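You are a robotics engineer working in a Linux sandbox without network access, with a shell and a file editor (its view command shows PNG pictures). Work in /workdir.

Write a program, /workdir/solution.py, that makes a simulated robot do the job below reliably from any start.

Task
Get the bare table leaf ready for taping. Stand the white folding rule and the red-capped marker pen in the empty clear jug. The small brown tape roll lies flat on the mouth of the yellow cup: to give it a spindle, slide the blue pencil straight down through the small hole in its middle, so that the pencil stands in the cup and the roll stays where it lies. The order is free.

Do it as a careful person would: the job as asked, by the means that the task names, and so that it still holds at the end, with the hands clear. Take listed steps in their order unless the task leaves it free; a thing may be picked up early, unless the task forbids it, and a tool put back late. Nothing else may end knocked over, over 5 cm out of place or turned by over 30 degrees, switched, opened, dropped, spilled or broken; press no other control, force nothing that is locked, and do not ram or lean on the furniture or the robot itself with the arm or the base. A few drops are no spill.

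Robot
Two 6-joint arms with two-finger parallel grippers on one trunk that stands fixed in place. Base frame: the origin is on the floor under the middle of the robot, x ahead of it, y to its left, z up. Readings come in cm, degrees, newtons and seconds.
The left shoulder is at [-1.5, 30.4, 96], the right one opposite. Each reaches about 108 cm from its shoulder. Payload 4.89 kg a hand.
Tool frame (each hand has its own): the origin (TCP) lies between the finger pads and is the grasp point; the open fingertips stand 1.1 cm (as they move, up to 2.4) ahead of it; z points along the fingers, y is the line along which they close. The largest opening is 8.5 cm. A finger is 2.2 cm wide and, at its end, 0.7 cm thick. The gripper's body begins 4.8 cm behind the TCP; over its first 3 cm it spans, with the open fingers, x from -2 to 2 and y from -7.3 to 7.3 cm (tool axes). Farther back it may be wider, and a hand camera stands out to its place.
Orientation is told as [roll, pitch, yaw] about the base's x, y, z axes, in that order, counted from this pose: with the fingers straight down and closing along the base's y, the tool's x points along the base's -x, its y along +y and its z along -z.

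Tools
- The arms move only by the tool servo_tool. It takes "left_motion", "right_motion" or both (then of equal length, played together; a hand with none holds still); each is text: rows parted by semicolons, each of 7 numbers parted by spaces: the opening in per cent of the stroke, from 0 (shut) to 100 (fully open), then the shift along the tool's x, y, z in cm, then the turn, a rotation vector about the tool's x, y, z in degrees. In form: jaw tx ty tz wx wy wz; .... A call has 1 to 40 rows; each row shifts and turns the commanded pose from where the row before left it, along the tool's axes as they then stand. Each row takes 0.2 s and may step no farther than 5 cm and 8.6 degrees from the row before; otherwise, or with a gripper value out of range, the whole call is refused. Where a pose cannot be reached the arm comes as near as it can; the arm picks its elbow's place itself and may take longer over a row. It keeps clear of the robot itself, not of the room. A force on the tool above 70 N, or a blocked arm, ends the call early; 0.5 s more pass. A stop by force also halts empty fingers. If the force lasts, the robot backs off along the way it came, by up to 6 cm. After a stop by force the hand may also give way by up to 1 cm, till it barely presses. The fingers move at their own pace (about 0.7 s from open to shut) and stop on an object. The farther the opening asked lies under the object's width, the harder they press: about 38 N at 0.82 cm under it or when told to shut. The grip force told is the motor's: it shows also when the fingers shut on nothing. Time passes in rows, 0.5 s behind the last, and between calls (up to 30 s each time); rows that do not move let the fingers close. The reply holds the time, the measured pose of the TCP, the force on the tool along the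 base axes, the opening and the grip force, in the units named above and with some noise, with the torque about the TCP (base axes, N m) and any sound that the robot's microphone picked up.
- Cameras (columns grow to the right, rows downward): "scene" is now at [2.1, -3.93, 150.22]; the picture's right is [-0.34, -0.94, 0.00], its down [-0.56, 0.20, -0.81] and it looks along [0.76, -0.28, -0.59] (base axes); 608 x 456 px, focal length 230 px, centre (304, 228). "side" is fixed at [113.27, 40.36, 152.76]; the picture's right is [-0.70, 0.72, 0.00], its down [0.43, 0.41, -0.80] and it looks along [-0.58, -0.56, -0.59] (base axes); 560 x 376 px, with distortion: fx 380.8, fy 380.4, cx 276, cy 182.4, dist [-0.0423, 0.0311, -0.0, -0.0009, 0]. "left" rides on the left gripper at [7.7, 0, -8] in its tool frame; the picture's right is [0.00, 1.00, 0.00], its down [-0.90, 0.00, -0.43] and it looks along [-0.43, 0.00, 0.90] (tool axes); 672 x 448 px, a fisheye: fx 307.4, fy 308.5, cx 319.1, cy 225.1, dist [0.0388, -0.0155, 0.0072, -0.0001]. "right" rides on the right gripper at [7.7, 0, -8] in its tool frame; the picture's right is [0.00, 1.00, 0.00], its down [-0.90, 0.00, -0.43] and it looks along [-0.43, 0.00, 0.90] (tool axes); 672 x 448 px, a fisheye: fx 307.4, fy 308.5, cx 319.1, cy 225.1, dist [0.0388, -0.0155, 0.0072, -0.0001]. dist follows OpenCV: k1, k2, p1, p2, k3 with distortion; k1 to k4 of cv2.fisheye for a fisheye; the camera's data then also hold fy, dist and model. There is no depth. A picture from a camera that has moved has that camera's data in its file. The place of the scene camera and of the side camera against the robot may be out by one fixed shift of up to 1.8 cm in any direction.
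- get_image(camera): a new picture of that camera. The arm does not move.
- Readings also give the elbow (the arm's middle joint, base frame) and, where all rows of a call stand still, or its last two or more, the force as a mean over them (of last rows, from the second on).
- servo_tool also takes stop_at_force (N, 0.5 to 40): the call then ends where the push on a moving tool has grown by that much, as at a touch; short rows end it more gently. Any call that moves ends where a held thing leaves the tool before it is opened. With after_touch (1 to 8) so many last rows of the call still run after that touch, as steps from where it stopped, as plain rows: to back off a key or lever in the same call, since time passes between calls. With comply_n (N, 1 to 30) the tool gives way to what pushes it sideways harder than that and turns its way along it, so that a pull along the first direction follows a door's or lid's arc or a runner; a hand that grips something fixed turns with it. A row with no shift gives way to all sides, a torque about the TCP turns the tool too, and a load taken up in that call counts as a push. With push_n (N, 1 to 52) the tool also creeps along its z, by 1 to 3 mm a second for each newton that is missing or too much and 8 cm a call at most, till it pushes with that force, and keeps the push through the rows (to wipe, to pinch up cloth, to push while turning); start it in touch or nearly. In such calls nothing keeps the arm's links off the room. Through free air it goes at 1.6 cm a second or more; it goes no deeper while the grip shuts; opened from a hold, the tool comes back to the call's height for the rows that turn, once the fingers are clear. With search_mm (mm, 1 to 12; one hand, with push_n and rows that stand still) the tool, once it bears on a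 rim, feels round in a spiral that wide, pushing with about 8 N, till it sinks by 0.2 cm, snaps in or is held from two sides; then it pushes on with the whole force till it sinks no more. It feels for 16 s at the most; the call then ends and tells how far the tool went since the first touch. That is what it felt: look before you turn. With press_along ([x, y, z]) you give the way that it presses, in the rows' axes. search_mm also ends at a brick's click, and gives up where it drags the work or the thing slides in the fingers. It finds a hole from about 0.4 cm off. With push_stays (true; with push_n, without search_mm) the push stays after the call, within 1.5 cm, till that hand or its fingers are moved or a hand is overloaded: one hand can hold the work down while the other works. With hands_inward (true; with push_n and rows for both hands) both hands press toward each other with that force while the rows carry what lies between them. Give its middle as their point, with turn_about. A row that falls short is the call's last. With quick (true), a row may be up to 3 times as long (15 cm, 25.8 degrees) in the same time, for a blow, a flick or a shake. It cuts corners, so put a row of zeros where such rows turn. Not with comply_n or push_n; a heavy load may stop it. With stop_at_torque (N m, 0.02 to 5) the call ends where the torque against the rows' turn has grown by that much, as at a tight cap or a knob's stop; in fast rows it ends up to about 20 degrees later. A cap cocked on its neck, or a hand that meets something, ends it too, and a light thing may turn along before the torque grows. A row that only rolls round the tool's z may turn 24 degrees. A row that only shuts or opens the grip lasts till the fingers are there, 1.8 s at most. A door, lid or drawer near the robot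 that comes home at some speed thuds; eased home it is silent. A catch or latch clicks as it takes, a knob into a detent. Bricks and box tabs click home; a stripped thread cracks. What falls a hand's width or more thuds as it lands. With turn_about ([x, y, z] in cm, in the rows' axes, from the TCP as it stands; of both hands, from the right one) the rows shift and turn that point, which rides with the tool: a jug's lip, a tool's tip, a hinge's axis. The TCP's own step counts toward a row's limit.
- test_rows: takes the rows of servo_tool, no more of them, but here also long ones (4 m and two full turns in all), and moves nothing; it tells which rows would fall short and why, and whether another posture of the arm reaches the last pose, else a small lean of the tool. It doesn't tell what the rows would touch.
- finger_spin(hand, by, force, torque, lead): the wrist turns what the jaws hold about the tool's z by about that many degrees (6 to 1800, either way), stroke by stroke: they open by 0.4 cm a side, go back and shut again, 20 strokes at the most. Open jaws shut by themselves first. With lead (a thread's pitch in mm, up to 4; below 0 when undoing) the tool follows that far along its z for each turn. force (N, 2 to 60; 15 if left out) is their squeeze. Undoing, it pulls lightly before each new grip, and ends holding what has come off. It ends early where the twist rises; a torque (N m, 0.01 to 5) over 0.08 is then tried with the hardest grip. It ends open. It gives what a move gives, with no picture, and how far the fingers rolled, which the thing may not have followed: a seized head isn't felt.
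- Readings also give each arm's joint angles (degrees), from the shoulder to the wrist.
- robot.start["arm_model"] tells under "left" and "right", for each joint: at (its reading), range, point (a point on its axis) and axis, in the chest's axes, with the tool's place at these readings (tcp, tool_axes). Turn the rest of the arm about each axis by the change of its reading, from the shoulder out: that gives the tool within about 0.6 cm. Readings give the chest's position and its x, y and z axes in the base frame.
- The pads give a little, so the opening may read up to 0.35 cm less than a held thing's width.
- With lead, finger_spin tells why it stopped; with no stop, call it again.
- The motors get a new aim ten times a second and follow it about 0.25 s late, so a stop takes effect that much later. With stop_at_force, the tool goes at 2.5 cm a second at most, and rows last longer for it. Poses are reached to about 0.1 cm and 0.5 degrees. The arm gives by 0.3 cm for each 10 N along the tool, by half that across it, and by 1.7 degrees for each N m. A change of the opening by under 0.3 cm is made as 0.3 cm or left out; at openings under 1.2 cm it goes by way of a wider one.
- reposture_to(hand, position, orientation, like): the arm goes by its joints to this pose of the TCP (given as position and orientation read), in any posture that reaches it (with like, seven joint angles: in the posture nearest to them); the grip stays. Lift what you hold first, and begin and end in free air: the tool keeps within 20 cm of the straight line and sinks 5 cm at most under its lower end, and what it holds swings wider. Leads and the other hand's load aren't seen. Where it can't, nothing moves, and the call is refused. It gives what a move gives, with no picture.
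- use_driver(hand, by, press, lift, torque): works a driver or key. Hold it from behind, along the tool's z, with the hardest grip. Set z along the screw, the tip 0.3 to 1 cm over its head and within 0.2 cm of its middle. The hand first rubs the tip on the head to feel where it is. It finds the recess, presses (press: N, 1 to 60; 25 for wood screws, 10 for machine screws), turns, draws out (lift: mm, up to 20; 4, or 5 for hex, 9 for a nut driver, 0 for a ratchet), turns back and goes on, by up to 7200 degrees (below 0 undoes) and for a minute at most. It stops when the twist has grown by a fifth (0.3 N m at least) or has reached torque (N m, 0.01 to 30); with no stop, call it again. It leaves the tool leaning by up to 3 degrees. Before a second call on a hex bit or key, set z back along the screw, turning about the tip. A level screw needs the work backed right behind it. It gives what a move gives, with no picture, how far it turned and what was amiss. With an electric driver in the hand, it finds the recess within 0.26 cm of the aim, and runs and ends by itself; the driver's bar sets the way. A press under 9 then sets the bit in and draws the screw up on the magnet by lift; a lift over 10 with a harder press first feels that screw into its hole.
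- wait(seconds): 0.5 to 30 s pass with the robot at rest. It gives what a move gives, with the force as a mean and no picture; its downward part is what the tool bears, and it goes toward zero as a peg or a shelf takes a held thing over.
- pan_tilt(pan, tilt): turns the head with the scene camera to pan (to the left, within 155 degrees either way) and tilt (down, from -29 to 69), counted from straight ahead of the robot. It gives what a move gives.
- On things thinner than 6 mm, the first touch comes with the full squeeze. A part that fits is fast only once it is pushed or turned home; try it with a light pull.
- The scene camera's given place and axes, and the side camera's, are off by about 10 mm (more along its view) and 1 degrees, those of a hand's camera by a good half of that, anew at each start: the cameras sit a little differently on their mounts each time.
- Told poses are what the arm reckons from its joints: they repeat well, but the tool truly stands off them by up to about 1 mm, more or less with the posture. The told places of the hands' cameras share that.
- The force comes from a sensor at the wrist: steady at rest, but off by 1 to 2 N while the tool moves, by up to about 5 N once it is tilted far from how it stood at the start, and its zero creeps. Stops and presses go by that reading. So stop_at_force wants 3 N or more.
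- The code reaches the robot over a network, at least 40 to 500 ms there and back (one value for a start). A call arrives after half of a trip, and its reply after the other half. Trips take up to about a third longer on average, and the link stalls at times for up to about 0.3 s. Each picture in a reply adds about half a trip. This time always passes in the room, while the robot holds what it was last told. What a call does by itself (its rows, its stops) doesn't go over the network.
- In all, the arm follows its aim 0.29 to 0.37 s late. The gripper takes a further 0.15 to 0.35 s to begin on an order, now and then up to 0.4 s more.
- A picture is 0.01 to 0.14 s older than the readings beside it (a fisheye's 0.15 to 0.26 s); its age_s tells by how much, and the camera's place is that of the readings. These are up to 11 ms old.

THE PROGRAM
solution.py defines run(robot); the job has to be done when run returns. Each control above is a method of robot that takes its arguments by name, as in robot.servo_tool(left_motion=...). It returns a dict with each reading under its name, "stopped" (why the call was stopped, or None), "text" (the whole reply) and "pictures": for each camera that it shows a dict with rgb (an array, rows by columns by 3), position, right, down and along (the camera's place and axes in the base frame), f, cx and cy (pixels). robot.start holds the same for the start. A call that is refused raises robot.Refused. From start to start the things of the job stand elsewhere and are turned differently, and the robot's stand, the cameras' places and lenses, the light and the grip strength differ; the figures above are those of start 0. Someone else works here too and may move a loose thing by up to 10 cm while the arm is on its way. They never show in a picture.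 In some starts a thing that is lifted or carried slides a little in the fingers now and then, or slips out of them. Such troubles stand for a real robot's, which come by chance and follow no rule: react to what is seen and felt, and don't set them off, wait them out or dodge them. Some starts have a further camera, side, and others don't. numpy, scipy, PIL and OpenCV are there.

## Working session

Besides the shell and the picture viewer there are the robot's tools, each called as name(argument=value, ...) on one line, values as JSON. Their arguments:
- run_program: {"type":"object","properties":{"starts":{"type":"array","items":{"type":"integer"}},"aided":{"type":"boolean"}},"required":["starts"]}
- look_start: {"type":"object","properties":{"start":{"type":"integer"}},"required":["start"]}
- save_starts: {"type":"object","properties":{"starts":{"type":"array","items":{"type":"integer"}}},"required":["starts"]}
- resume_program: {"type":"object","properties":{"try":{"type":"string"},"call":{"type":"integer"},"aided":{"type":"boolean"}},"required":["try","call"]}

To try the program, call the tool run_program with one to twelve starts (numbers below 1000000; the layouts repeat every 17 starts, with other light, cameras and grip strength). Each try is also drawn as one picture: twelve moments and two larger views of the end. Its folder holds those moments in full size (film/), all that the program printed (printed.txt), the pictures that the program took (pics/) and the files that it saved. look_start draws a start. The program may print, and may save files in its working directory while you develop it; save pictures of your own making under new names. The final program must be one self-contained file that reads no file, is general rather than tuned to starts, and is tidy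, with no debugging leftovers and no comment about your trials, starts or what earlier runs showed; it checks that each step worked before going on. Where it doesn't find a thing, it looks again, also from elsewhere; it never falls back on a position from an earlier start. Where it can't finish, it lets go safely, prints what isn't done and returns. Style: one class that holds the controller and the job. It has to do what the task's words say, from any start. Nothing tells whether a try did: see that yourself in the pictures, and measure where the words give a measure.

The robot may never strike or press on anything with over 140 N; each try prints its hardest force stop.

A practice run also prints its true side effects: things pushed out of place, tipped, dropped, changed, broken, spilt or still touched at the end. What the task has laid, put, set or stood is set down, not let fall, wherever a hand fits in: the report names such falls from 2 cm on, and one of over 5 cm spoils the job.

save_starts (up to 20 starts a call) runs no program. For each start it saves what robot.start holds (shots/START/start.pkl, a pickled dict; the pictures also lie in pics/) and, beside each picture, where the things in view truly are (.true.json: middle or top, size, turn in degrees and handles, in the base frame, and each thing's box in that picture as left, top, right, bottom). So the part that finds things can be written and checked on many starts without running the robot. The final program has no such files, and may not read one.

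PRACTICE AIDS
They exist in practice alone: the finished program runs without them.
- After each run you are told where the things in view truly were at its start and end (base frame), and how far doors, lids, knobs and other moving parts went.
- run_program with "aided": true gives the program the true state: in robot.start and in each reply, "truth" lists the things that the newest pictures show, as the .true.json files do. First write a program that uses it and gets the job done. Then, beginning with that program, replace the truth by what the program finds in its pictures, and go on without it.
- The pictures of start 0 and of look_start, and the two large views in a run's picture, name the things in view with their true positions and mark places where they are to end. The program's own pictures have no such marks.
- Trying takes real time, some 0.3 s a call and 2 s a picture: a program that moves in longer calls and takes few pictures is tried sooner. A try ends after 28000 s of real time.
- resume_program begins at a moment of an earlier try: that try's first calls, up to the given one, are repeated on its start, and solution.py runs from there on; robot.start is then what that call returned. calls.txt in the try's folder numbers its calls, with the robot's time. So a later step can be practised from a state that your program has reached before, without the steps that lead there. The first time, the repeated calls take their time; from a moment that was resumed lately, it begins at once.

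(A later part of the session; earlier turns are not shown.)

View /tmp/a.png

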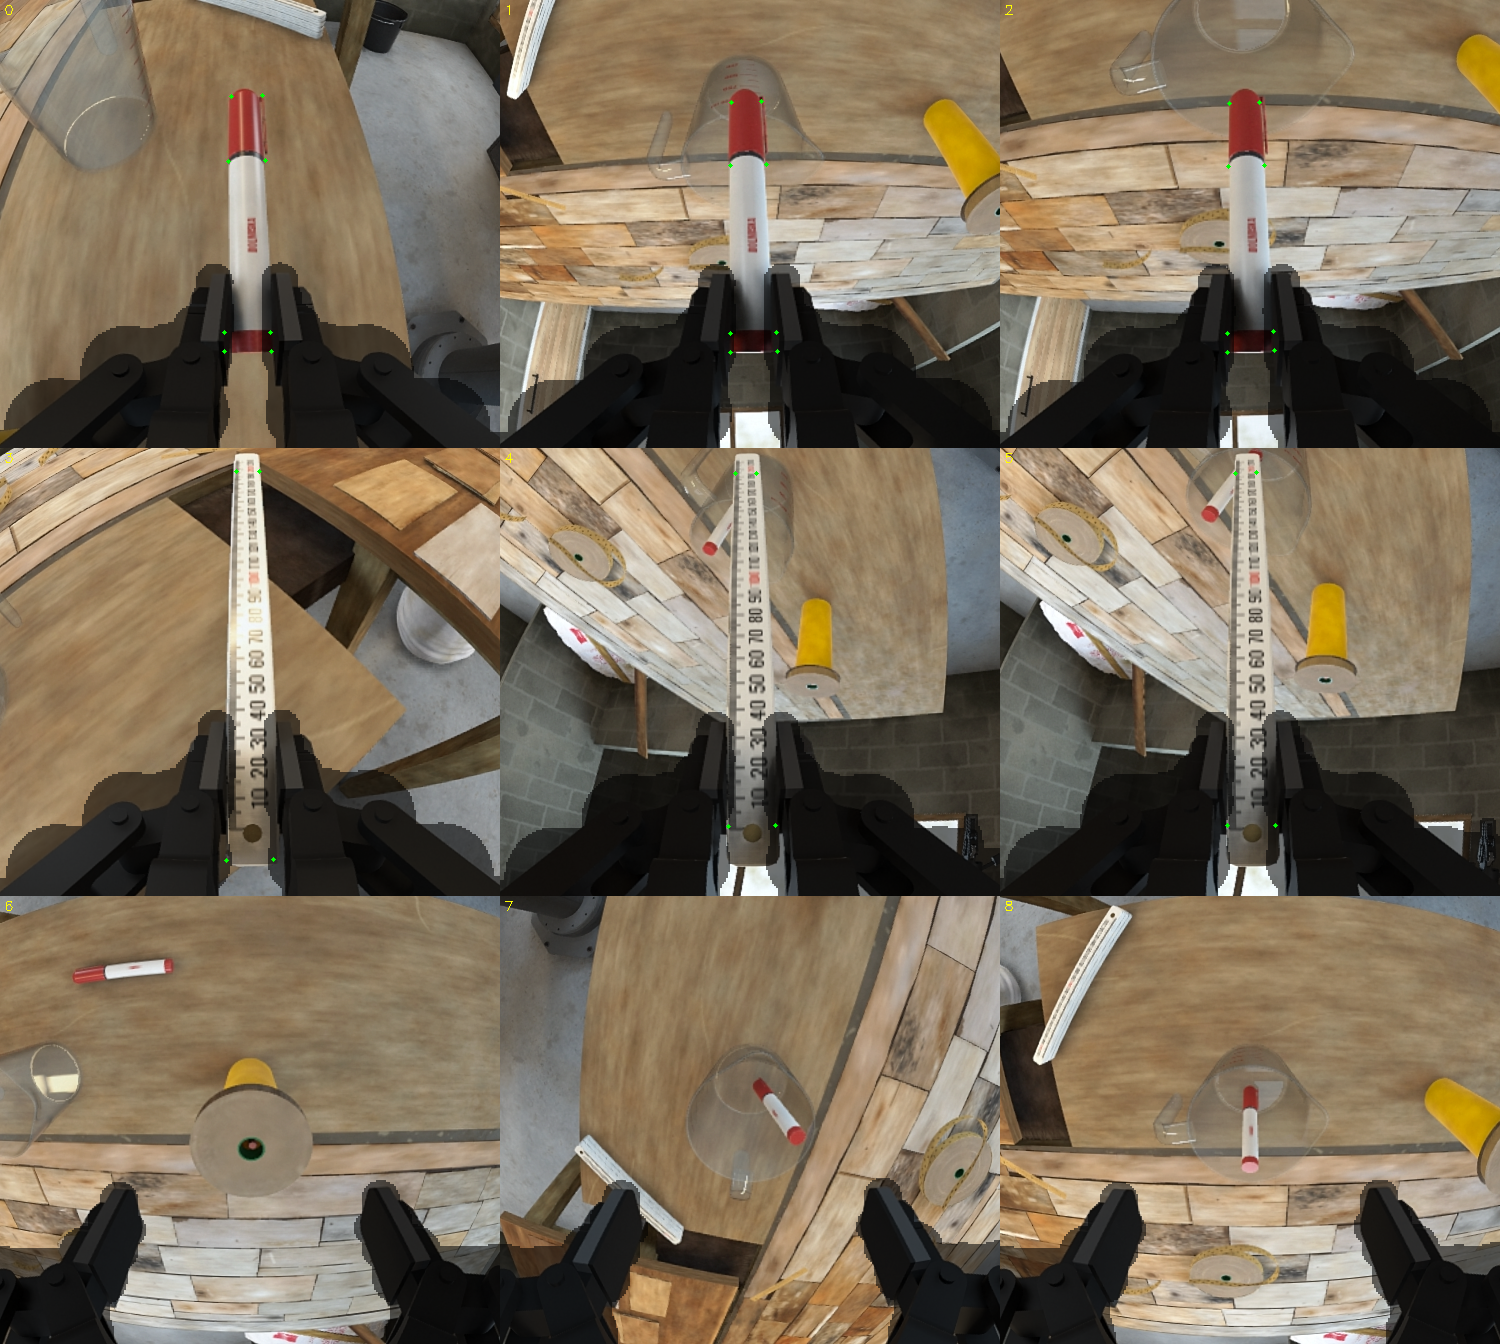

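```bash
cd /workdir; ls; wc -l src/*.py dev/*.py; cat src/a_head.py src/b_geom.py src/b2_cam.py
```

```text
dev
pics
runs
shots
solution.py
src
start0
   51 src/a_head.py
   62 src/b2_cam.py
  141 src/b3_outline.py
   91 src/b_geom.py
   14 src/c0_class.py
   74 src/c_motion.py
  133 src/d_route.py
   85 src/e_calib.py
  142 src/f_find.py
  115 src/g_plan.py
  184 src/h_handle.py
    4 src/z_run.py
   16 dev/mont.py
   71 dev/off.py
    9 dev/summ.py
   33 dev/survey_job.py
   17 dev/t1.py
   34 dev/t10.py
   20 dev/t11.py
   10 dev/t12.py
   32 dev/t2.py
   18 dev/t3.py
   13 dev/t4.py
   21 dev/t5.py
   21 dev/t6.py
    9 dev/t7.py
   23 dev/t8.py
   27 dev/t9.py
   53 dev/tail.py
   96 dev/v0.py
 1619 total
"""Stand the marker and the folding rule in the jug, and slide the pencil through the tape roll.

Lengths are in cm and angles in degrees, in the base frame unless a comment says otherwise.
"""
from types import SimpleNamespace

import cv2
import numpy as np
from scipy.optimize import least_squares
from scipy.spatial.transform import Rotation, Slerp

X, Y, Z = np.eye(3)
FINGERS_DOWN = np.diag([-1.0, 1.0, -1.0])
SIDE = {"left": -1.0, "right": 1.0}
OTHER = {"left": "right", "right": "left"}
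STROKE = 8.5
PAD_HALF_WIDTH = 1.1
JAW_PLAY = 2.6                               # by which the jaws stand wider than what they go for
HOVER = 7.5                                  # height of the last look above a grasp
BACK_OFF = 7.0                               # way back along the fingers after letting go
ROLL_GAP = 0.3                               # left between the fingers and the tape roll
TABLE_AREA = (35.0, 110.0, -85.0, 85.0)      # x and y range within reach that is searched
SURVEY = (((64, 46, 118), (0, 0, 0)), ((66, 40, 112), (0, 0, -85)), ((68, 24, 112), (25, 0, 0)),
          ((64, 12, 118), (0, 0, 0)), ((64, 22, 112), (0, 0, 85)), ((54, 30, 112), (0, -25, 0)))    # of the left hand

# Colours, as the log of red, green and blue over those of the table's wood.
WOOD, WHITE, RED, BLUE, PINK, METAL, CEDAR, YELLOW, CORE = np.array([
    (0, 0, 0), (0.33, 0.5, 0.75), (0.18, -0.45, -0.25), (-0.72, -0.23, 0.42), (0.24, 0.1, 0.3), (0.07, 0.2, 0.36),
    (0.2, 0.14, 0.1), (0.3, 0.2, -0.7), (-1.0, -0.5, -0.5)])
GLASS, GLASS_EDGE = np.array([(-8, 0, 8), (-10, -2, 6)])      # weights that tell the jug's tint
SHARP, SOFT = (1.2, 3.0), (2.0, 4.0)                          # pixels to either side of a clear or a faint edge

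# The things, as measured. Heights count from the table top. A rod's bands have these colours between these
# marks, which count from its middle toward its head: the marker's cap or the pencil's point. It is gripped
# overhang from an end, with the pads' lowest corner hover above the table and the fingers leaning by a tilt.
RODS = {
    "pencil": SimpleNamespace(length=17.4, width=0.75, height=0.75, round=True,
                              marks=(-8.7, -7.7, -6.3, 7.3), colours=(PINK, METAL, BLUE), shaded=2,
                              overhang=1.2, hover=0.08, tilts=(54, 50, 46)),
    "marker": SimpleNamespace(length=13.6, width=1.8, height=1.8, round=True,
                              marks=(-6.8, -6.05, 2.0, 6.8), colours=(RED, WHITE, RED), shaded=0,
                              overhang=1.7, hover=0.2, tilts=(50, 45, 54, 40)),
    "rule": SimpleNamespace(length=23.5, width=1.7, height=3.4, round=False,
                            marks=(-11.75, 11.75), colours=(WHITE,), shaded=0,
                            overhang=4.0, hover=0.4, tilts=(50, 54, 45, 40)),
}
VESSEL = {"pencil": "cup", "marker": "jug", "rule": "jug"}
LEAST_MATCH = {"pencil": 0.4, "marker": 0.45, "rule": 0.6, "jug": 0.17, "cup": 0.3, "standing": 0.3, "held": 0.3}
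JUG = SimpleNamespace(foot=5.0, rim=6.0, height=14.5, floor=0.7, wall=0.3, spout=1.2, handle=9.4)
CUP = SimpleNamespace(foot=3.0, radius=3.4, floor=0.7)
ROLL = SimpleNamespace(radius=4.9, bottom=16.5, top=18.1, core=1.1, hole=0.9)


def unit(v):
    v = np.asarray(v, float)
    return v / (np.linalg.norm(v, axis=-1, keepdims=True) + 1e-12)


def dot(a, b):
    return np.sum(a * b, axis=-1)


def heading(degrees):
    """Level unit vectors at these bearings."""
    a = np.radians(degrees)
    return np.stack([np.cos(a), np.sin(a), np.zeros_like(a)], -1)


def bearing(v):
    return np.degrees(np.arctan2(v[..., 1], v[..., 0]))


def turn(axis, degrees):
    return Rotation.from_rotvec(unit(axis) * np.asarray(degrees)[..., None], degrees=True).as_matrix()


def tool_axes(roll, pitch, yaw):
    return Rotation.from_euler("xyz", [roll, pitch, yaw], degrees=True).as_matrix() @ FINGERS_DOWN


def fingertip(opening):
    """How far the fingertips stand ahead of the TCP; they swing forward as they shut."""
    return np.sqrt(5.7 ** 2 - (opening / 2 - 0.5) ** 2) - 3.25


def balls_along(a, b, radius, count):
    """A row of balls (x, y, z, radius) from a to b."""
    t = np.linspace(0, 1, count)[:, None]
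    centres = np.asarray(a)[..., None, :] * (1 - t) + np.asarray(b)[..., None, :] * t
    return np.concatenate([centres, np.full(centres.shape[:-1] + (1,), radius)], -1)


def hand_balls(opening):
    """The gripper as balls in the tool frame; the first twelve are the pads."""
    tip, half = fingertip(opening), opening / 2
    quarter = [(0.7, half + 0.4, tip - 0.4, 0.45), (0.7, half + 0.4, tip - 1.5, 0.45),
               (0.5, half + 0.6, tip - 2.9, 0.7), (1.0, half + 1.0, tip - 4.9, 1.05),
               (1.0, half + 2.2, tip - 5.1, 1.05), (1.0, half / 2 + 3.8, tip - 7.2, 1.1),
               (1.0, 5.4, tip - 9.2, 1.2), (0.0, 1.6, -6.8, 2.1)]
    balls = [(i * x, j * y, z, r) for x, y, z, r in quarter for i in (-1, 1) for j in (-1, 1)]
    balls += [(-5.0, y, z, 1.4) for y in (-1.0, 1.0) for z in (-9.2, -11.2)]
    balls += [(0, 0, -11.5, 4.0), (0, 0, -15.0, 4.2), (8.2, 0, -9.8, 2.3), (5.3, 0, -11.3, 1.1)]
    return np.array(balls)


def rod_balls(name, rod):
    """A rod as balls; one that is higher than wide takes two rows."""
    shape = RODS[name]
    radius = shape.width / 2 * (1.0 if shape.round else 1.12)
    half, up = rod.along * (shape.length - shape.width) / 2, np.cross(rod.along, rod.across)
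    rows = [rod.at] if shape.round else [rod.at + k * up * (shape.height - shape.width) / 2 for k in (-1, 1)]
    return np.concatenate([balls_along(middle - half, middle + half, radius, 15) for middle in rows], -2)


def rod_pose(at, along, across):
    """A rod's middle, the way to its head and the way of its width."""
    return SimpleNamespace(at=at, along=along, across=across)


def in_tool(rod, position, axes):
    return rod_pose((rod.at - position) @ axes, rod.along @ axes, rod.across @ axes)


def in_base(rod, position, axes):
    return rod_pose(position + rod.at @ axes.T, rod.along @ axes.T, rod.across @ axes.T)


def placed(balls, position, axes):
    """Balls of the tool frame, carried to these poses."""
    centres = np.einsum("...ab,nb->...na", axes, balls[:, :3]) + position[..., None, :]
    return np.concatenate([centres, np.broadcast_to(balls[:, 3:], centres.shape[:-1] + (1,))], -1)


def ball_gaps(balls, others):
    """For each ball, its gap to the nearest of the others."""
    a, b = balls[..., :3].astype(np.float32), others[:, :3].astype(np.float32)
    squared = dot(a, a)[..., None] + dot(b, b) - 2 * a @ b.T
    return (np.sqrt(np.maximum(squared, 0)) - others[:, 3].astype(np.float32)).min(-1) - balls[..., 3]


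class Setback(Exception):
    """A step did not come out as planned; the job looks again and retries."""


def camera_frame(view, mount=None):
    """Place and axes of a picture's camera: as told, then corrected by the mount's shift and turn."""
    mount = view.mount if mount is None else mount
    return (view.told_at + view.told_axes @ mount[:3],
            view.told_axes @ Rotation.from_rotvec(mount[3:], degrees=True).as_matrix())


def lens_gain(view, angle):
    k, a2 = view.dist, angle * angle
    return 1 + a2 * (k[0] + a2 * (k[1] + a2 * (k[2] + a2 * k[3])))


def project(view, points):
    """Pixels (column, row) at which a hand camera shows these points."""
    origin, axes = camera_frame(view)
    v = (points - origin) @ axes
    off_axis = np.hypot(v[..., 0], v[..., 1]) + 1e-9
    angle = np.minimum(np.arctan2(off_axis, v[..., 2]), 1.5)
    return view.centre + view.focal * v[..., :2] * (angle * lens_gain(view, angle) / off_axis)[..., None]


def lens_rays(view, pixels):
    """Lines of sight of these pixels, in the camera's axes."""
    flat = (pixels - view.centre) / view.focal
    angle = drawn = np.linalg.norm(flat, axis=-1, keepdims=True) + 1e-12
    for _ in range(6):
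        angle = drawn / lens_gain(view, angle)
    return np.concatenate([flat / drawn * np.sin(angle), np.cos(angle)], -1)


def sample(view, pixels):
    """Log colours that a picture shows at these pixels (shape kept), and whether each is in free sight."""
    flat = pixels.reshape(-1, 2).astype(np.float32)
    flat = np.concatenate([flat, np.zeros((-len(flat) % 1024, 2), np.float32)]).reshape(-1, 1024, 2)
    count, shape = pixels.size // 2, pixels.shape[:-1]
    colours = cv2.remap(view.colours, flat, None, cv2.INTER_LINEAR, borderMode=cv2.BORDER_REPLICATE)
    free = cv2.remap(view.free, flat, None, cv2.INTER_NEAREST)
    return colours.reshape(-1, 3)[:count].reshape(*shape, 3), free.ravel()[:count].reshape(shape) > 0


def grid(x0, x1, y0, y1, step, z):
    """Points of a level plane: rows go along x, columns along y."""
    x, y = np.meshgrid(np.arange(x0, x1, step), np.arange(y0, y1, step), indexing="ij")
    return np.stack([x, y, np.full_like(x, z)], -1)


def blur(image, sigma):
    return cv2.GaussianBlur(image, (0, 0), sigma)


def peak_offset(scores, i, j):
    """Sub-cell offset of a peak in a 2-D score, or None where the peak is no sharp one."""
    if not (0 < i < scores.shape[0] - 1 and 0 < j < scores.shape[1] - 1):
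        return None
    s = scores[i - 1:i + 2, j - 1:j + 2].astype(float)
    mixed = (s[2, 2] + s[0, 0] - s[2, 0] - s[0, 2]) / 4
    curve = np.array([[s[2, 1] + s[0, 1] - 2 * s[1, 1], mixed], [mixed, s[1, 2] + s[1, 0] - 2 * s[1, 1]]])
    if np.linalg.eigvalsh(curve)[1] > -0.02:
        return None
    return -np.linalg.solve(curve, [(s[2, 1] - s[0, 1]) / 2, (s[1, 2] - s[1, 0]) / 2])
```

```bash
cd /workdir; cat src/b3_outline.py src/c0_class.py src/c_motion.py
```

```text
def telling(step):
    """Weights on log colours that answer 1.5 to this step in colour, and little to light and shade."""
    weights = step - 0.7 * np.mean(step, -1, keepdims=True)
    return 1.5 * weights / dot(weights, step)[..., None]


def edge_match(view, points, inward, colours, counts=1.0, reaches=SHARP):
    """For the points of outlines (..., point, 3): how clearly a picture steps in colour there, and whether it shows them.

    inward leads to the side that the colour weights favour.
    """
    pixels = project(view, points)
    normal = unit(project(view, points + 0.01 * inward) - pixels)
    shades, free = sample(view, pixels + np.multiply.outer([reaches, np.negative(reaches)], normal))
    seen = free.all((0, 1)) * counts
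    return np.stack([np.tanh(dot(shades[0] - shades[1], colours)).mean(0) * seen, seen])


def across_sight(view, points, tangents, toward):
    """Unit vectors square to the line of sight and to an outline, on the side that toward gives."""
    normal = unit(np.cross(tangents, points - camera_frame(view)[0]))
    return normal * np.sign(dot(normal, toward))[..., None]


def rod_match(view, name, rod, held=False):
    """edge_match of a rod's two sides and of the ends of its bands, for any number of poses."""
    shape = RODS[name]
    middle, along, across = (v[..., None, :] for v in (rod.at, rod.along, rod.across))
    sight = middle - camera_frame(view)[0]
    side = unit(np.cross(along, sight))
    facing = np.cross(along, side)

    def outermost(way):
        if shape.round:
            return way * shape.width / 2
        return sum(v * size / 2 * np.sign(dot(way, v))[..., None]
                   for v, size in ((across, shape.width), (np.cross(along, across), shape.height)))

    marks, colours = np.array(shape.marks), np.array([WOOD, *shape.colours, WOOD])
    if held:                                 # the pencil's tail then lies in the fingers' shade
        marks, colours = marks[shape.shaded:], colours[shape.shaded:]
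    stations = np.arange(marks[0] + 0.4, marks[-1] - 0.2, 0.7)
    side_colours, ring_colours = telling(colours[np.searchsorted(marks, stations)]), telling(np.diff(colours, axis=0))
    stations, rings = middle + stations[:, None] * along, middle + marks[:, None] * along
    forward = across_sight(view, rings, side, along)
    end_in_sight = (np.abs(marks) > shape.length / 2 - 0.1) & (dot(facing, forward) * marks < 0)
    rings = rings + np.where(end_in_sight, -1, 1)[..., None] * facing * dot(facing, outermost(facing))[..., None]
    closer = facing * shape.width / 2 / np.abs(dot(sight, facing))[..., None]
    sideways = np.broadcast_to(side, stations.shape)
    points = [stations + outermost(closer + side), stations + outermost(closer - side)]
    points += [rings + share * shape.width * side for share in (-0.2, 0, 0.2)]
    return edge_match(view, np.concatenate(points, -2), np.concatenate([-sideways, sideways] + [forward] * 3, -2),
                      np.concatenate([side_colours] * 2 + [ring_colours] * 3),
                      np.repeat([1.0, 3.0 if held else 1.0], [2 * len(side_colours), 3 * len(marks)]))


def flank_match(view, foot, radii, heights, colour):
    """edge_match of the two flanks of an upright round body that has these radii at these heights."""
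    away = (camera_frame(view)[0] - foot)[..., None, :]
    slope = (radii[-1] - radii[0]) / (heights[-1] - heights[0])
    share = (radii[0] + slope * (away[..., 2] - heights[0])) / np.hypot(away[..., 0], away[..., 1])
    spread = np.degrees(np.arccos(np.minimum(share, 1)))
    parts = []
    for out in (heading(bearing(away) + spread), heading(bearing(away) - spread)):
        points = foot[..., None, :] + radii[:, None] * out + heights[:, None] * Z
        parts.append(edge_match(view, points, across_sight(view, points, Z + slope * out, -out), colour, share < 1, SOFT))
    return np.concatenate(parts, -1)


def jug_match(view, foot, handle=None):
    """edge_match of the clear jug, with its spout and handle if their bearing is given."""
    bearings, rise = np.arange(0, 360, 10.0), np.linspace(0.1, 0.8, 14)
    parts = [flank_match(view, foot, JUG.foot + (JUG.rim - JUG.foot) * rise, JUG.height * rise, GLASS_EDGE)]
    out, foot = heading(bearings), foot[..., None, :]
    wall = (JUG.rim - JUG.foot) * out + JUG.height * Z
    base = foot + JUG.foot * out
    rim = base + wall
    if handle is not None:
        handle = np.asarray(handle)[..., None]
        rim = rim + out * JUG.spout * np.exp(-(((bearings - handle) % 360 - 180) / 22) ** 2)[..., None]
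        reach, height = np.array([(r, 13.2) for r in (6.6, 7.4, 8.2, 9)] + [(JUG.handle, z) for z in range(4, 13, 2)]).T
        spine = foot + reach[:, None] * heading(handle) + height[:, None] * Z
        for side in (heading(handle + 90), heading(handle - 90)):
            normal = across_sight(view, spine, np.where(height[:, None] > 13, heading(handle), Z), side)
            points = spine + normal * (0.5 + 0.8 * dot(normal, side)[..., None])
            parts.append(edge_match(view, points, -normal, GLASS_EDGE, reaches=SOFT))
    for circle, way in ((base, 1), (rim, -1)):
        inward = across_sight(view, circle, np.cross(Z, out), -out)
        outermost = way * dot(inward, wall)[..., None] > 0
        parts.append(edge_match(view, circle, inward, np.where(outermost, GLASS_EDGE, GLASS), reaches=SOFT))
    return np.concatenate(parts, -1)


def core_match(view, middle):
    """edge_match of the dark core of the tape roll."""
    out = heading(np.arange(0, 360, 12.0))
    return edge_match(view, middle[..., None, :] + ROLL.core * out, -out, telling(CORE))


def cup_match(view, foot):
    """edge_match of the yellow cup's flanks and of the roll's core above it."""
    rise = np.linspace(0.05, 0.35, 5)
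    flanks = flank_match(view, foot, CUP.foot + (CUP.radius - CUP.foot) * rise, ROLL.bottom * rise, telling(YELLOW))
    below_roll = unit(camera_frame(view)[0] - foot)[..., 2:] > 0.92
    return np.concatenate([flanks * ~below_roll, core_match(view, foot + ROLL.top * Z)], -1)


def quality(match, views, parameters):
    """How well one set of parameters matches the views: 1 at best, None where too little of the outline shows.

    The weakest stretches of the outline count for half, so that a match in part does not pass.
    """
    score, seen = sum(match(view, np.array([parameters], float)) for view in views)[:, 0]
    shares = score[seen > 0] / seen[seen > 0]
    if len(shares) < 20:
        return None
    stretches = np.convolve(shares, np.ones(6) / 6, "valid")
    return (shares.mean() + np.sort(stretches)[:len(stretches) // 4].mean()) / 2


def best_fit(match, views, start, spread, tries=100, cost=lambda tried: 0):
    """The parameters near start that match the views best for their cost, and the quality of that match."""
    random = np.random.default_rng(0)
    best, scatter = np.asarray(start, float), np.diag(np.square(spread))
    for _ in range(3 + 2 * len(best)):
        tried = np.vstack([best, random.multivariate_normal(best, scatter, tries)])
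        elite = tried[np.argsort(cost(tried) - sum(match(view, tried)[0].sum(-1) for view in views))[:tries // 10]]
        best, scatter = elite[0], 0.25 * scatter + 0.6 * (elite - elite[0]).T @ (elite - elite[0]) / len(elite)
    return best, quality(match, views, best) or 0.0


def peaks(scores, count, apart):
    """Cells of the highest scores of a map, at least so many cells apart."""
    scores, found = scores.astype(np.float32), []
    for _ in range(count):
        i, j = np.unravel_index(scores.argmax(), scores.shape)
        found.append((i, j))
        cv2.circle(scores, (int(j), int(i)), int(apart), -1e9, -1)
    return found


class LeafJob:
    """Controls the two arms, and does the job with them."""

    def __init__(self, robot):
        self.robot, self.state = robot, robot.start
        self.arms = {hand: self.read_arm(hand) for hand in SIDE}
        self.jaws = {hand: STROKE for hand in SIDE}
        self.mounts = {hand: np.zeros(6) for hand in SIDE}
        self.top = 82.0                      # the table's height, until it is measured
        self.things = {}                     # where each thing was last seen
        self.hold = None                     # the rod in hand, in the tool frame
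        self.done = set()

    # ------------------------------------------------------------------ arms

    def read_arm(self, hand):
        """Link lengths and joint limits of one arm, from the robot's own model."""
        model = self.robot.start["arm_model"][hand]
        chest = np.array(self.robot.start["chest position"])
        point, axis = np.array(model["point"]) + chest, np.array(model["axis"])
        across = lambda v: np.linalg.norm(np.cross(v, axis[1]))
        wrist = point[5] + axis[5] * dot(point[6] - point[5], axis[5])
        limits = np.delete(np.array(model["range"], float), 2, 0) + [2.5, -2.5]
        limits[2, 0] = 20.0                  # short of a stretched elbow
        limits[4] = [18.0, 162.0]            # short of a wrist whose axes line up
        return SimpleNamespace(
            base=point[0], upper=across(point[3] - point[1]), fore=across(point[4] - point[3]),
            offset=dot(point[5] - point[0], axis[1]), neck=np.linalg.norm(wrist - point[5]),
            tool=np.linalg.norm(model["tcp"] + chest - wrist), limits=limits)

    def forward(self, hand, joints):
        """TCP, tool axes and the balls of the arm's links at these joint angles."""
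        arm, s = self.arms[hand], SIDE[hand]
        q = np.moveaxis(np.radians(joints), -1, 0)[..., None]
        ahead = np.cos(q[0]) * X + s * np.sin(q[0]) * Y
        across = np.cross(Z, ahead)
        elbow = arm.base + arm.upper * (np.sin(q[1]) * ahead + np.cos(q[1]) * Z)
        knuckle = elbow + arm.fore * (np.sin(q[1] + q[2]) * ahead + np.cos(q[1] + q[2]) * Z)
        pitch = q[1] + q[2] - q[3]
        neck = np.cos(pitch) * ahead - np.sin(pitch) * Z
        out = arm.offset * across
        wrist = knuckle + out + arm.neck * neck
        z = np.sin(q[4]) * np.cross(across, neck) + s * np.cos(q[4]) * across
        x = -np.cos(q[5]) * neck - s * np.sin(q[5]) * np.cross(z, neck)
        links = np.concatenate([
            balls_along((arm.base + elbow) / 2 + out, elbow + out, 7.0, 3),
            balls_along(elbow, knuckle, 5.8, 8),
            balls_along(knuckle - 0.15 * out, knuckle + 0.5 * out, 5.4, 2),
            balls_along(knuckle + out - 2 * neck, wrist - 3 * neck, 5.4, 3),
            balls_along(wrist - 2.5 * z, wrist + 5 * z, 5.2, 3)], -2)
        return wrist + arm.tool * z, np.stack([x, np.cross(z, x), z], -1), links

    def inverse(self, hand, position, axes):
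        """Joint angles (elbow up) for these poses; NaN where the arm cannot take one."""
        arm, s = self.arms[hand], SIDE[hand]
        x, z = axes[..., 0], axes[..., 2]
        wrist = position - arm.tool * z - arm.base
        with np.errstate(invalid="ignore"):
            swing = bearing(wrist) - np.degrees(np.arcsin(arm.offset / np.hypot(wrist[..., 0], wrist[..., 1])))
            ahead = heading(swing)
            across = np.cross(Z, ahead)
            neck = unit(np.cross(z, across))
            knuckle = wrist - arm.neck * neck
            far, high = dot(knuckle, ahead), knuckle[..., 2]
            bend = np.arccos((far ** 2 + high ** 2 - arm.upper ** 2 - arm.fore ** 2) / (2 * arm.upper * arm.fore))
            lift = np.arctan2(far, high) - np.arctan2(arm.fore * np.sin(bend), arm.upper + arm.fore * np.cos(bend))
            pitch = np.arctan2(-neck[..., 2], dot(neck, ahead))
            joints = np.degrees(np.stack([
                s * np.radians(swing), lift, bend, lift + bend - pitch, np.arccos(s * dot(z, across)),
                np.arctan2(-s * dot(x, np.cross(z, neck)), -dot(x, neck))], -1))
            allowed = np.all((joints >= arm.limits[:, 0]) & (joints <= arm.limits[:, 1]), -1)
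        return np.where(allowed[..., None], joints, np.nan)

    def pose(self, hand):
        return np.array(self.state[hand + "_position"]), tool_axes(*self.state[hand + "_orientation"])

    def joints(self, hand):
        return np.delete(np.array(self.state[hand + "_joint angles"], float), 2)

    def opening(self, hand):
        return self.state[hand + "_gripper_width"]

    def body(self, hand, joints, opening):
        """All balls of a hand and its arm."""
        position, axes, links = self.forward(hand, joints)
        return np.concatenate([placed(hand_balls(opening), position, axes), links], -2)
```

```bash
cd /workdir; cat src/d_route.py src/e_calib.py
```

```text
    # ------------------------------------------------------------------ keeping clear

    def thing_gaps(self, balls, without=()):
        """For each ball, its gap to the nearest thing on the table."""
        height = balls[..., 2] - self.top
        gap = np.full(height.shape, 99.0)
        for name, thing in self.things.items():
            if name in without:
                continue
            out = np.hypot(balls[..., 0] - thing.at[0], balls[..., 1] - thing.at[1])
            if name == "cup":
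                side = np.hypot(np.maximum(out - CUP.radius, 0), np.maximum(height - ROLL.bottom, 0))
                roll = np.hypot(np.maximum(out - ROLL.radius, 0), height - np.clip(height, ROLL.bottom, ROLL.top))
                gap = np.minimum(gap, np.minimum(side, roll) - balls[..., 3])
            elif name == "jug":
                level = np.clip(height, 0, JUG.height)
                wall = JUG.foot + (JUG.rim - JUG.foot) * level / JUG.height - JUG.wall / 2
                gap = np.minimum(gap, np.hypot(out - wall, height - level) - JUG.wall / 2 - balls[..., 3])
                gap = np.minimum(gap, ball_gaps(balls, self.handle_balls(thing)))
            else:
                gap = np.minimum(gap, ball_gaps(balls, rod_balls(name, thing)))
        return gap

    @staticmethod
    def handle_balls(jug):
        """The jug's handle and spout."""
        out, sides = heading(jug.handle), 0.6 * heading(jug.handle + np.array([-90, 90]))
        bend = jug.at + sides + JUG.handle * out + 12.5 * Z
        rows = [balls_along(bend, bend - 9 * Z, 1.0, 7), balls_along(bend + 0.8 * Z, bend + 0.8 * Z - 2.4 * out, 1.0, 3)]
        return np.vstack([*np.concatenate(rows, 1), [*jug.at + (JUG.height - 0.8) * Z - (JUG.rim + 0.6) * out, 0.8]])

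    def room(self, hand, joints, opening, load=None, without=(), at_table=False):
        """The least gap that the arm and its load leave at each of these postures; -99 where there is none.

        With at_table, the pads and the load are allowed down to the table, and the rest 1 cm nearer to it.
        """
        valid = ~np.isnan(joints).any(-1)
        least = np.full(valid.shape, -99.0)
        if valid.any():
            position, axes, links = self.forward(hand, joints[valid])
            balls = np.concatenate([placed(hand_balls(opening), position, axes), links], -2)
            table = (balls[..., 2] - balls[..., 3] - self.top)[:, 12 if at_table else 0:].min(-1) + at_table
            if load is not None:
                carried = placed(load, position, axes)
                balls = np.concatenate([balls, carried], -2)
                if not at_table:
                    table = np.minimum(table, (carried[..., 2] - carried[..., 3] - self.top).min(-1))
            arm = ball_gaps(balls, self.other_arm(hand)).min(-1) - 2.5
            least[valid] = np.minimum(np.minimum(table, arm), self.thing_gaps(balls, without).min(-1))
        return least

    def route(self, hand, start, goal, opening, load=None, without=()):
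        """A clear way between two postures, as low and direct as may be: TCP positions and axes, or None."""
        ends = np.array([start, goal])
        (a, b), _, _ = self.forward(hand, ends)
        at_ends = self.room(hand, ends, opening, load, without).min() - 0.2
        ways = [((a + b) / 2, (a + b) / 2, 0.5)]
        for lift in (0, 4, 8, 13, 19, 26):
            for pull in (0, 0.2, 0.45):
                c, d = (np.append(p[:2] + pull * (self.home(hand)[:2] - p[:2]), max(a[2], b[2]) + lift) for p in (a, b))
                ways.append((c, d, 0.2))
        t, best, best_room = np.linspace(0, 1, 61), None, min(0.9, at_ends)
        for c, d, part in ways:
            position = np.stack([np.interp(t, [0, part - 1e-6, 1 - part, 1], column) for column in zip(a, c, d, b)], -1)
            for first, last in ((0, 1), (0.2, 0.8), (0.1, 0.45), (0.55, 0.9)):
                share = np.clip((t - first) / (last - first), 0, 1)[:, None]
                axes = self.forward(hand, start + share * (goal - start))[1]
                joints = self.inverse(hand, position[1:], axes[1:])
                if np.all(np.abs(np.diff(np.vstack([start, joints]), axis=0)) < 25):
                    room = self.room(hand, joints, opening, load, without).min()
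                    if room >= min(2.5, at_ends):
                        return position, axes
                    if room > best_room + 0.1:
                        best, best_room = (position, axes), room
        return best

    @staticmethod
    def home(hand):
        return np.array([48.0, -46.0 * SIDE[hand], 122.0])

    # ------------------------------------------------------------------ moving

    def servo(self, hand, rows, **options):
        text = "; ".join(" ".join(f"{v:.4f}" for v in [100 * self.jaws[hand] / STROKE, *row]) for row in rows)
        self.state = self.robot.servo_tool(**{hand + "_motion": text}, **options)
        return self.state["stopped"]

    def follow(self, hand, positions, axes, pace=3.5, **options):
        """Run through these poses at pace cm (or twice as many degrees) a row; tells why it stopped, if it did."""
        here, facing = self.pose(hand)
        positions = np.vstack([here, positions])
        turns = Rotation.from_matrix(np.concatenate([facing[None], np.reshape(axes, (-1, 3, 3))]))
        steps = np.maximum(np.linalg.norm(np.diff(positions, axis=0), axis=1),
                           np.degrees((turns[:-1].inv() * turns[1:]).magnitude()) / 2)
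        gone = np.concatenate([[0], np.cumsum(steps + 1e-6)])
        count = int(np.ceil(gone[-1] / pace))
        marks = np.cumsum(np.concatenate([[0, 0.4], np.ones(count), [0.4]]) if count > 2 else [0] + [1] * count)
        marks = np.minimum(marks / marks[-1] * gone[-1], gone[-1])[1:]
        aims = zip(np.stack([np.interp(marks, gone, positions[:, k]) for k in range(3)], -1),
                   Slerp(gone, turns)(marks).as_matrix())
        aims = list(aims)
        for first in range(0, len(aims), 40):
            here, facing = self.pose(hand)
            rows = []
            for position, new in aims[first:first + 40]:
                rows.append([*facing.T @ (position - here), *Rotation.from_matrix(facing.T @ new).as_rotvec(degrees=True)])
                here, facing = position, new
            stopped = self.servo(hand, rows, **options)
            if stopped:
                return stopped
            if np.linalg.norm(self.pose(hand)[0] - here) > 1.0:
                return "fell short"
        return None

    def glide(self, hand, position, axes, pace=2.0):
        """Go straight to a pose."""
        stopped = self.follow(hand, position, axes, pace)
        if stopped:
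            raise Setback(f"the {hand} hand stopped: {stopped}")

    def travel(self, hand, position, axes, load=None, without=(), pace=3.5):
        """Go to a pose by a clear way."""
        goal = self.inverse(hand, position, axes)
        opening = max(self.opening(hand), self.jaws[hand])
        way = None if np.isnan(goal).any() else self.route(hand, self.joints(hand), goal, opening, load, without)
        if way is None:
            raise Setback(f"no clear way for the {hand} hand")
        self.glide(hand, way[0][1:], way[1][1:], pace)

    def set_jaws(self, hand, opening):
        self.jaws[hand] = opening
        self.servo(hand, np.zeros((6, 6)))

    # ------------------------------------------------------------------ pictures and calibration

    def look(self, hand):
        """A new picture of a hand's camera, with the parts that the robot itself hides masked."""
        self.state = self.robot.wait(seconds=0.5)
        picture = self.robot.get_image(camera=hand)["pictures"][hand]
        u, _, vt = np.linalg.svd(np.column_stack([picture["right"], picture["down"], picture["along"]]))
        view = SimpleNamespace(
            hand=hand, told_at=np.array(picture["position"], float), told_axes=u @ vt, mount=self.mounts[hand],
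            centre=np.array([picture["cx"], picture["cy"]]), focal=np.array([picture["f"], picture["fy"]]),
            dist=picture["dist"], colours=np.log(picture["rgb"].astype(np.float32) + 12), tool=self.pose(hand))
        rows, columns = view.colours.shape[:2]
        pixels = np.stack(np.meshgrid(np.arange(columns // 2) * 2 + 0.5, np.arange(rows // 2) * 2 + 0.5), -1)
        origin, axes = camera_frame(view)
        rays = lens_rays(view, pixels)
        own = placed(hand_balls(self.opening(hand))[:32], *view.tool)
        hidden = rays[..., 2] < np.cos(np.radians(61))
        for balls, margin in ((own, 0.7 if not view.mount.any() else 0.25), (self.other_arm(hand), 0.8)):
            away = np.linalg.norm(balls[:, :3] - origin, axis=1)
            limit = np.sqrt(np.maximum(1 - ((balls[:, 3] + margin) / away) ** 2, 0))
            hidden |= np.any(rays @ (unit(balls[:, :3] - origin) @ axes).T > limit, -1)
        hidden = cv2.morphologyEx(hidden.astype(np.uint8), cv2.MORPH_CLOSE, np.ones((7, 7), np.uint8))
        view.free = cv2.resize(1 - hidden, (columns, rows), interpolation=cv2.INTER_NEAREST)
        return view

    def other_arm(self, hand):
        other = OTHER[hand]
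        return self.body(other, self.joints(other), self.opening(other))

    def match_grain(self, views):
        """Lines of sight (spot, view, 3; zero where unseen) of spots on the table that several views show."""
        step, half, reach = 0.2, 12, 10
        plane = grid(*TABLE_AREA, step, self.top)
        grains, frees = [], []
        for view in views:
            colours, free = sample(view, project(view, plane))
            down = plane - camera_frame(view)[0]
            free &= np.hypot(down[..., 0], down[..., 1]) < -1.5 * down[..., 2]
            grains.append(blur(colours.mean(-1), 1) - blur(colours.mean(-1), 5))
            frees.append(cv2.erode(free.astype(np.uint8), np.ones((2 * (half + reach) + 1,) * 2, np.uint8), borderValue=0))
        spots, unused, span = [], np.ones_like(frees[0]), half + reach
        for first, grain in enumerate(grains):
            corners = cv2.goodFeaturesToTrack(grain, 150, 0.0005, 14, mask=frees[first] * unused, blockSize=13)
            for j, i in [] if corners is None else corners[:, 0].astype(int):
                patch = grain[i - half:i + half + 1, j - half:j + half + 1]
                rays = np.zeros((len(views), 3))
                for k, view in enumerate(views):
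                    if frees[k][i, j]:
                        window = grains[k][i - span:i + span + 1, j - span:j + span + 1]
                        scores = cv2.matchTemplate(window, patch, cv2.TM_CCOEFF_NORMED)
                        best = np.unravel_index(scores.argmax(), scores.shape)
                        offset = peak_offset(scores, *best) if scores.max() > 0.75 else None
                        if offset is not None:
                            point = plane[i, j] + np.append((best + offset - reach) * step, 0)
                            rays[k] = lens_rays(view, project(view, point))
                if np.count_nonzero(rays[:, 2]) >= 3:
                    spots.append(rays)
                    cv2.circle(unused, (int(j), int(i)), 12, 0, -1)
        return np.array(spots).reshape(-1, len(views), 3)

    def calibrate(self, views):
        """Find how the hand cameras truly sit, and the table's height, from the grain seen in these views."""
        rays = self.match_grain(views)
        seen = rays[..., 2] > 0
        if min(seen[:, [view.hand == hand for view in views]].any(1).sum() for hand in SIDE) < 30:
            return False

        def meet(mounts):
            frames = [camera_frame(view, mounts[:6] if view.hand == "left" else mounts[6:]) for view in views]
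            origins, axes = (np.array(part) for part in zip(*frames))
            sight = np.einsum("vab,svb->sva", axes, rays)
            across = (np.eye(3) - sight[..., :, None] * sight[..., None, :]) * seen[..., None, None]
            points = np.linalg.solve(across.sum(1), np.einsum("svab,vb->sa", across, origins)[..., None])[..., 0]
            return points, np.einsum("svab,svb->sva", across, unit(points[:, None] - origins)) * views[0].focal[0]

        fit = least_squares(lambda mounts: np.append(meet(mounts)[1][seen], 0.3 * mounts),
                            np.append(self.mounts["left"], self.mounts["right"]), loss="cauchy", f_scale=0.4)
        points, misses = meet(fit.x)
        heights = points[np.linalg.norm(misses, axis=-1).max(1) < 1.0, 2]
        if len(heights) < 60:
            return False
        self.mounts["left"][:], self.mounts["right"][:] = fit.x[:6], fit.x[6:]
        self.top = np.median(heights[heights < np.percentile(heights, 70)])
        return True
```

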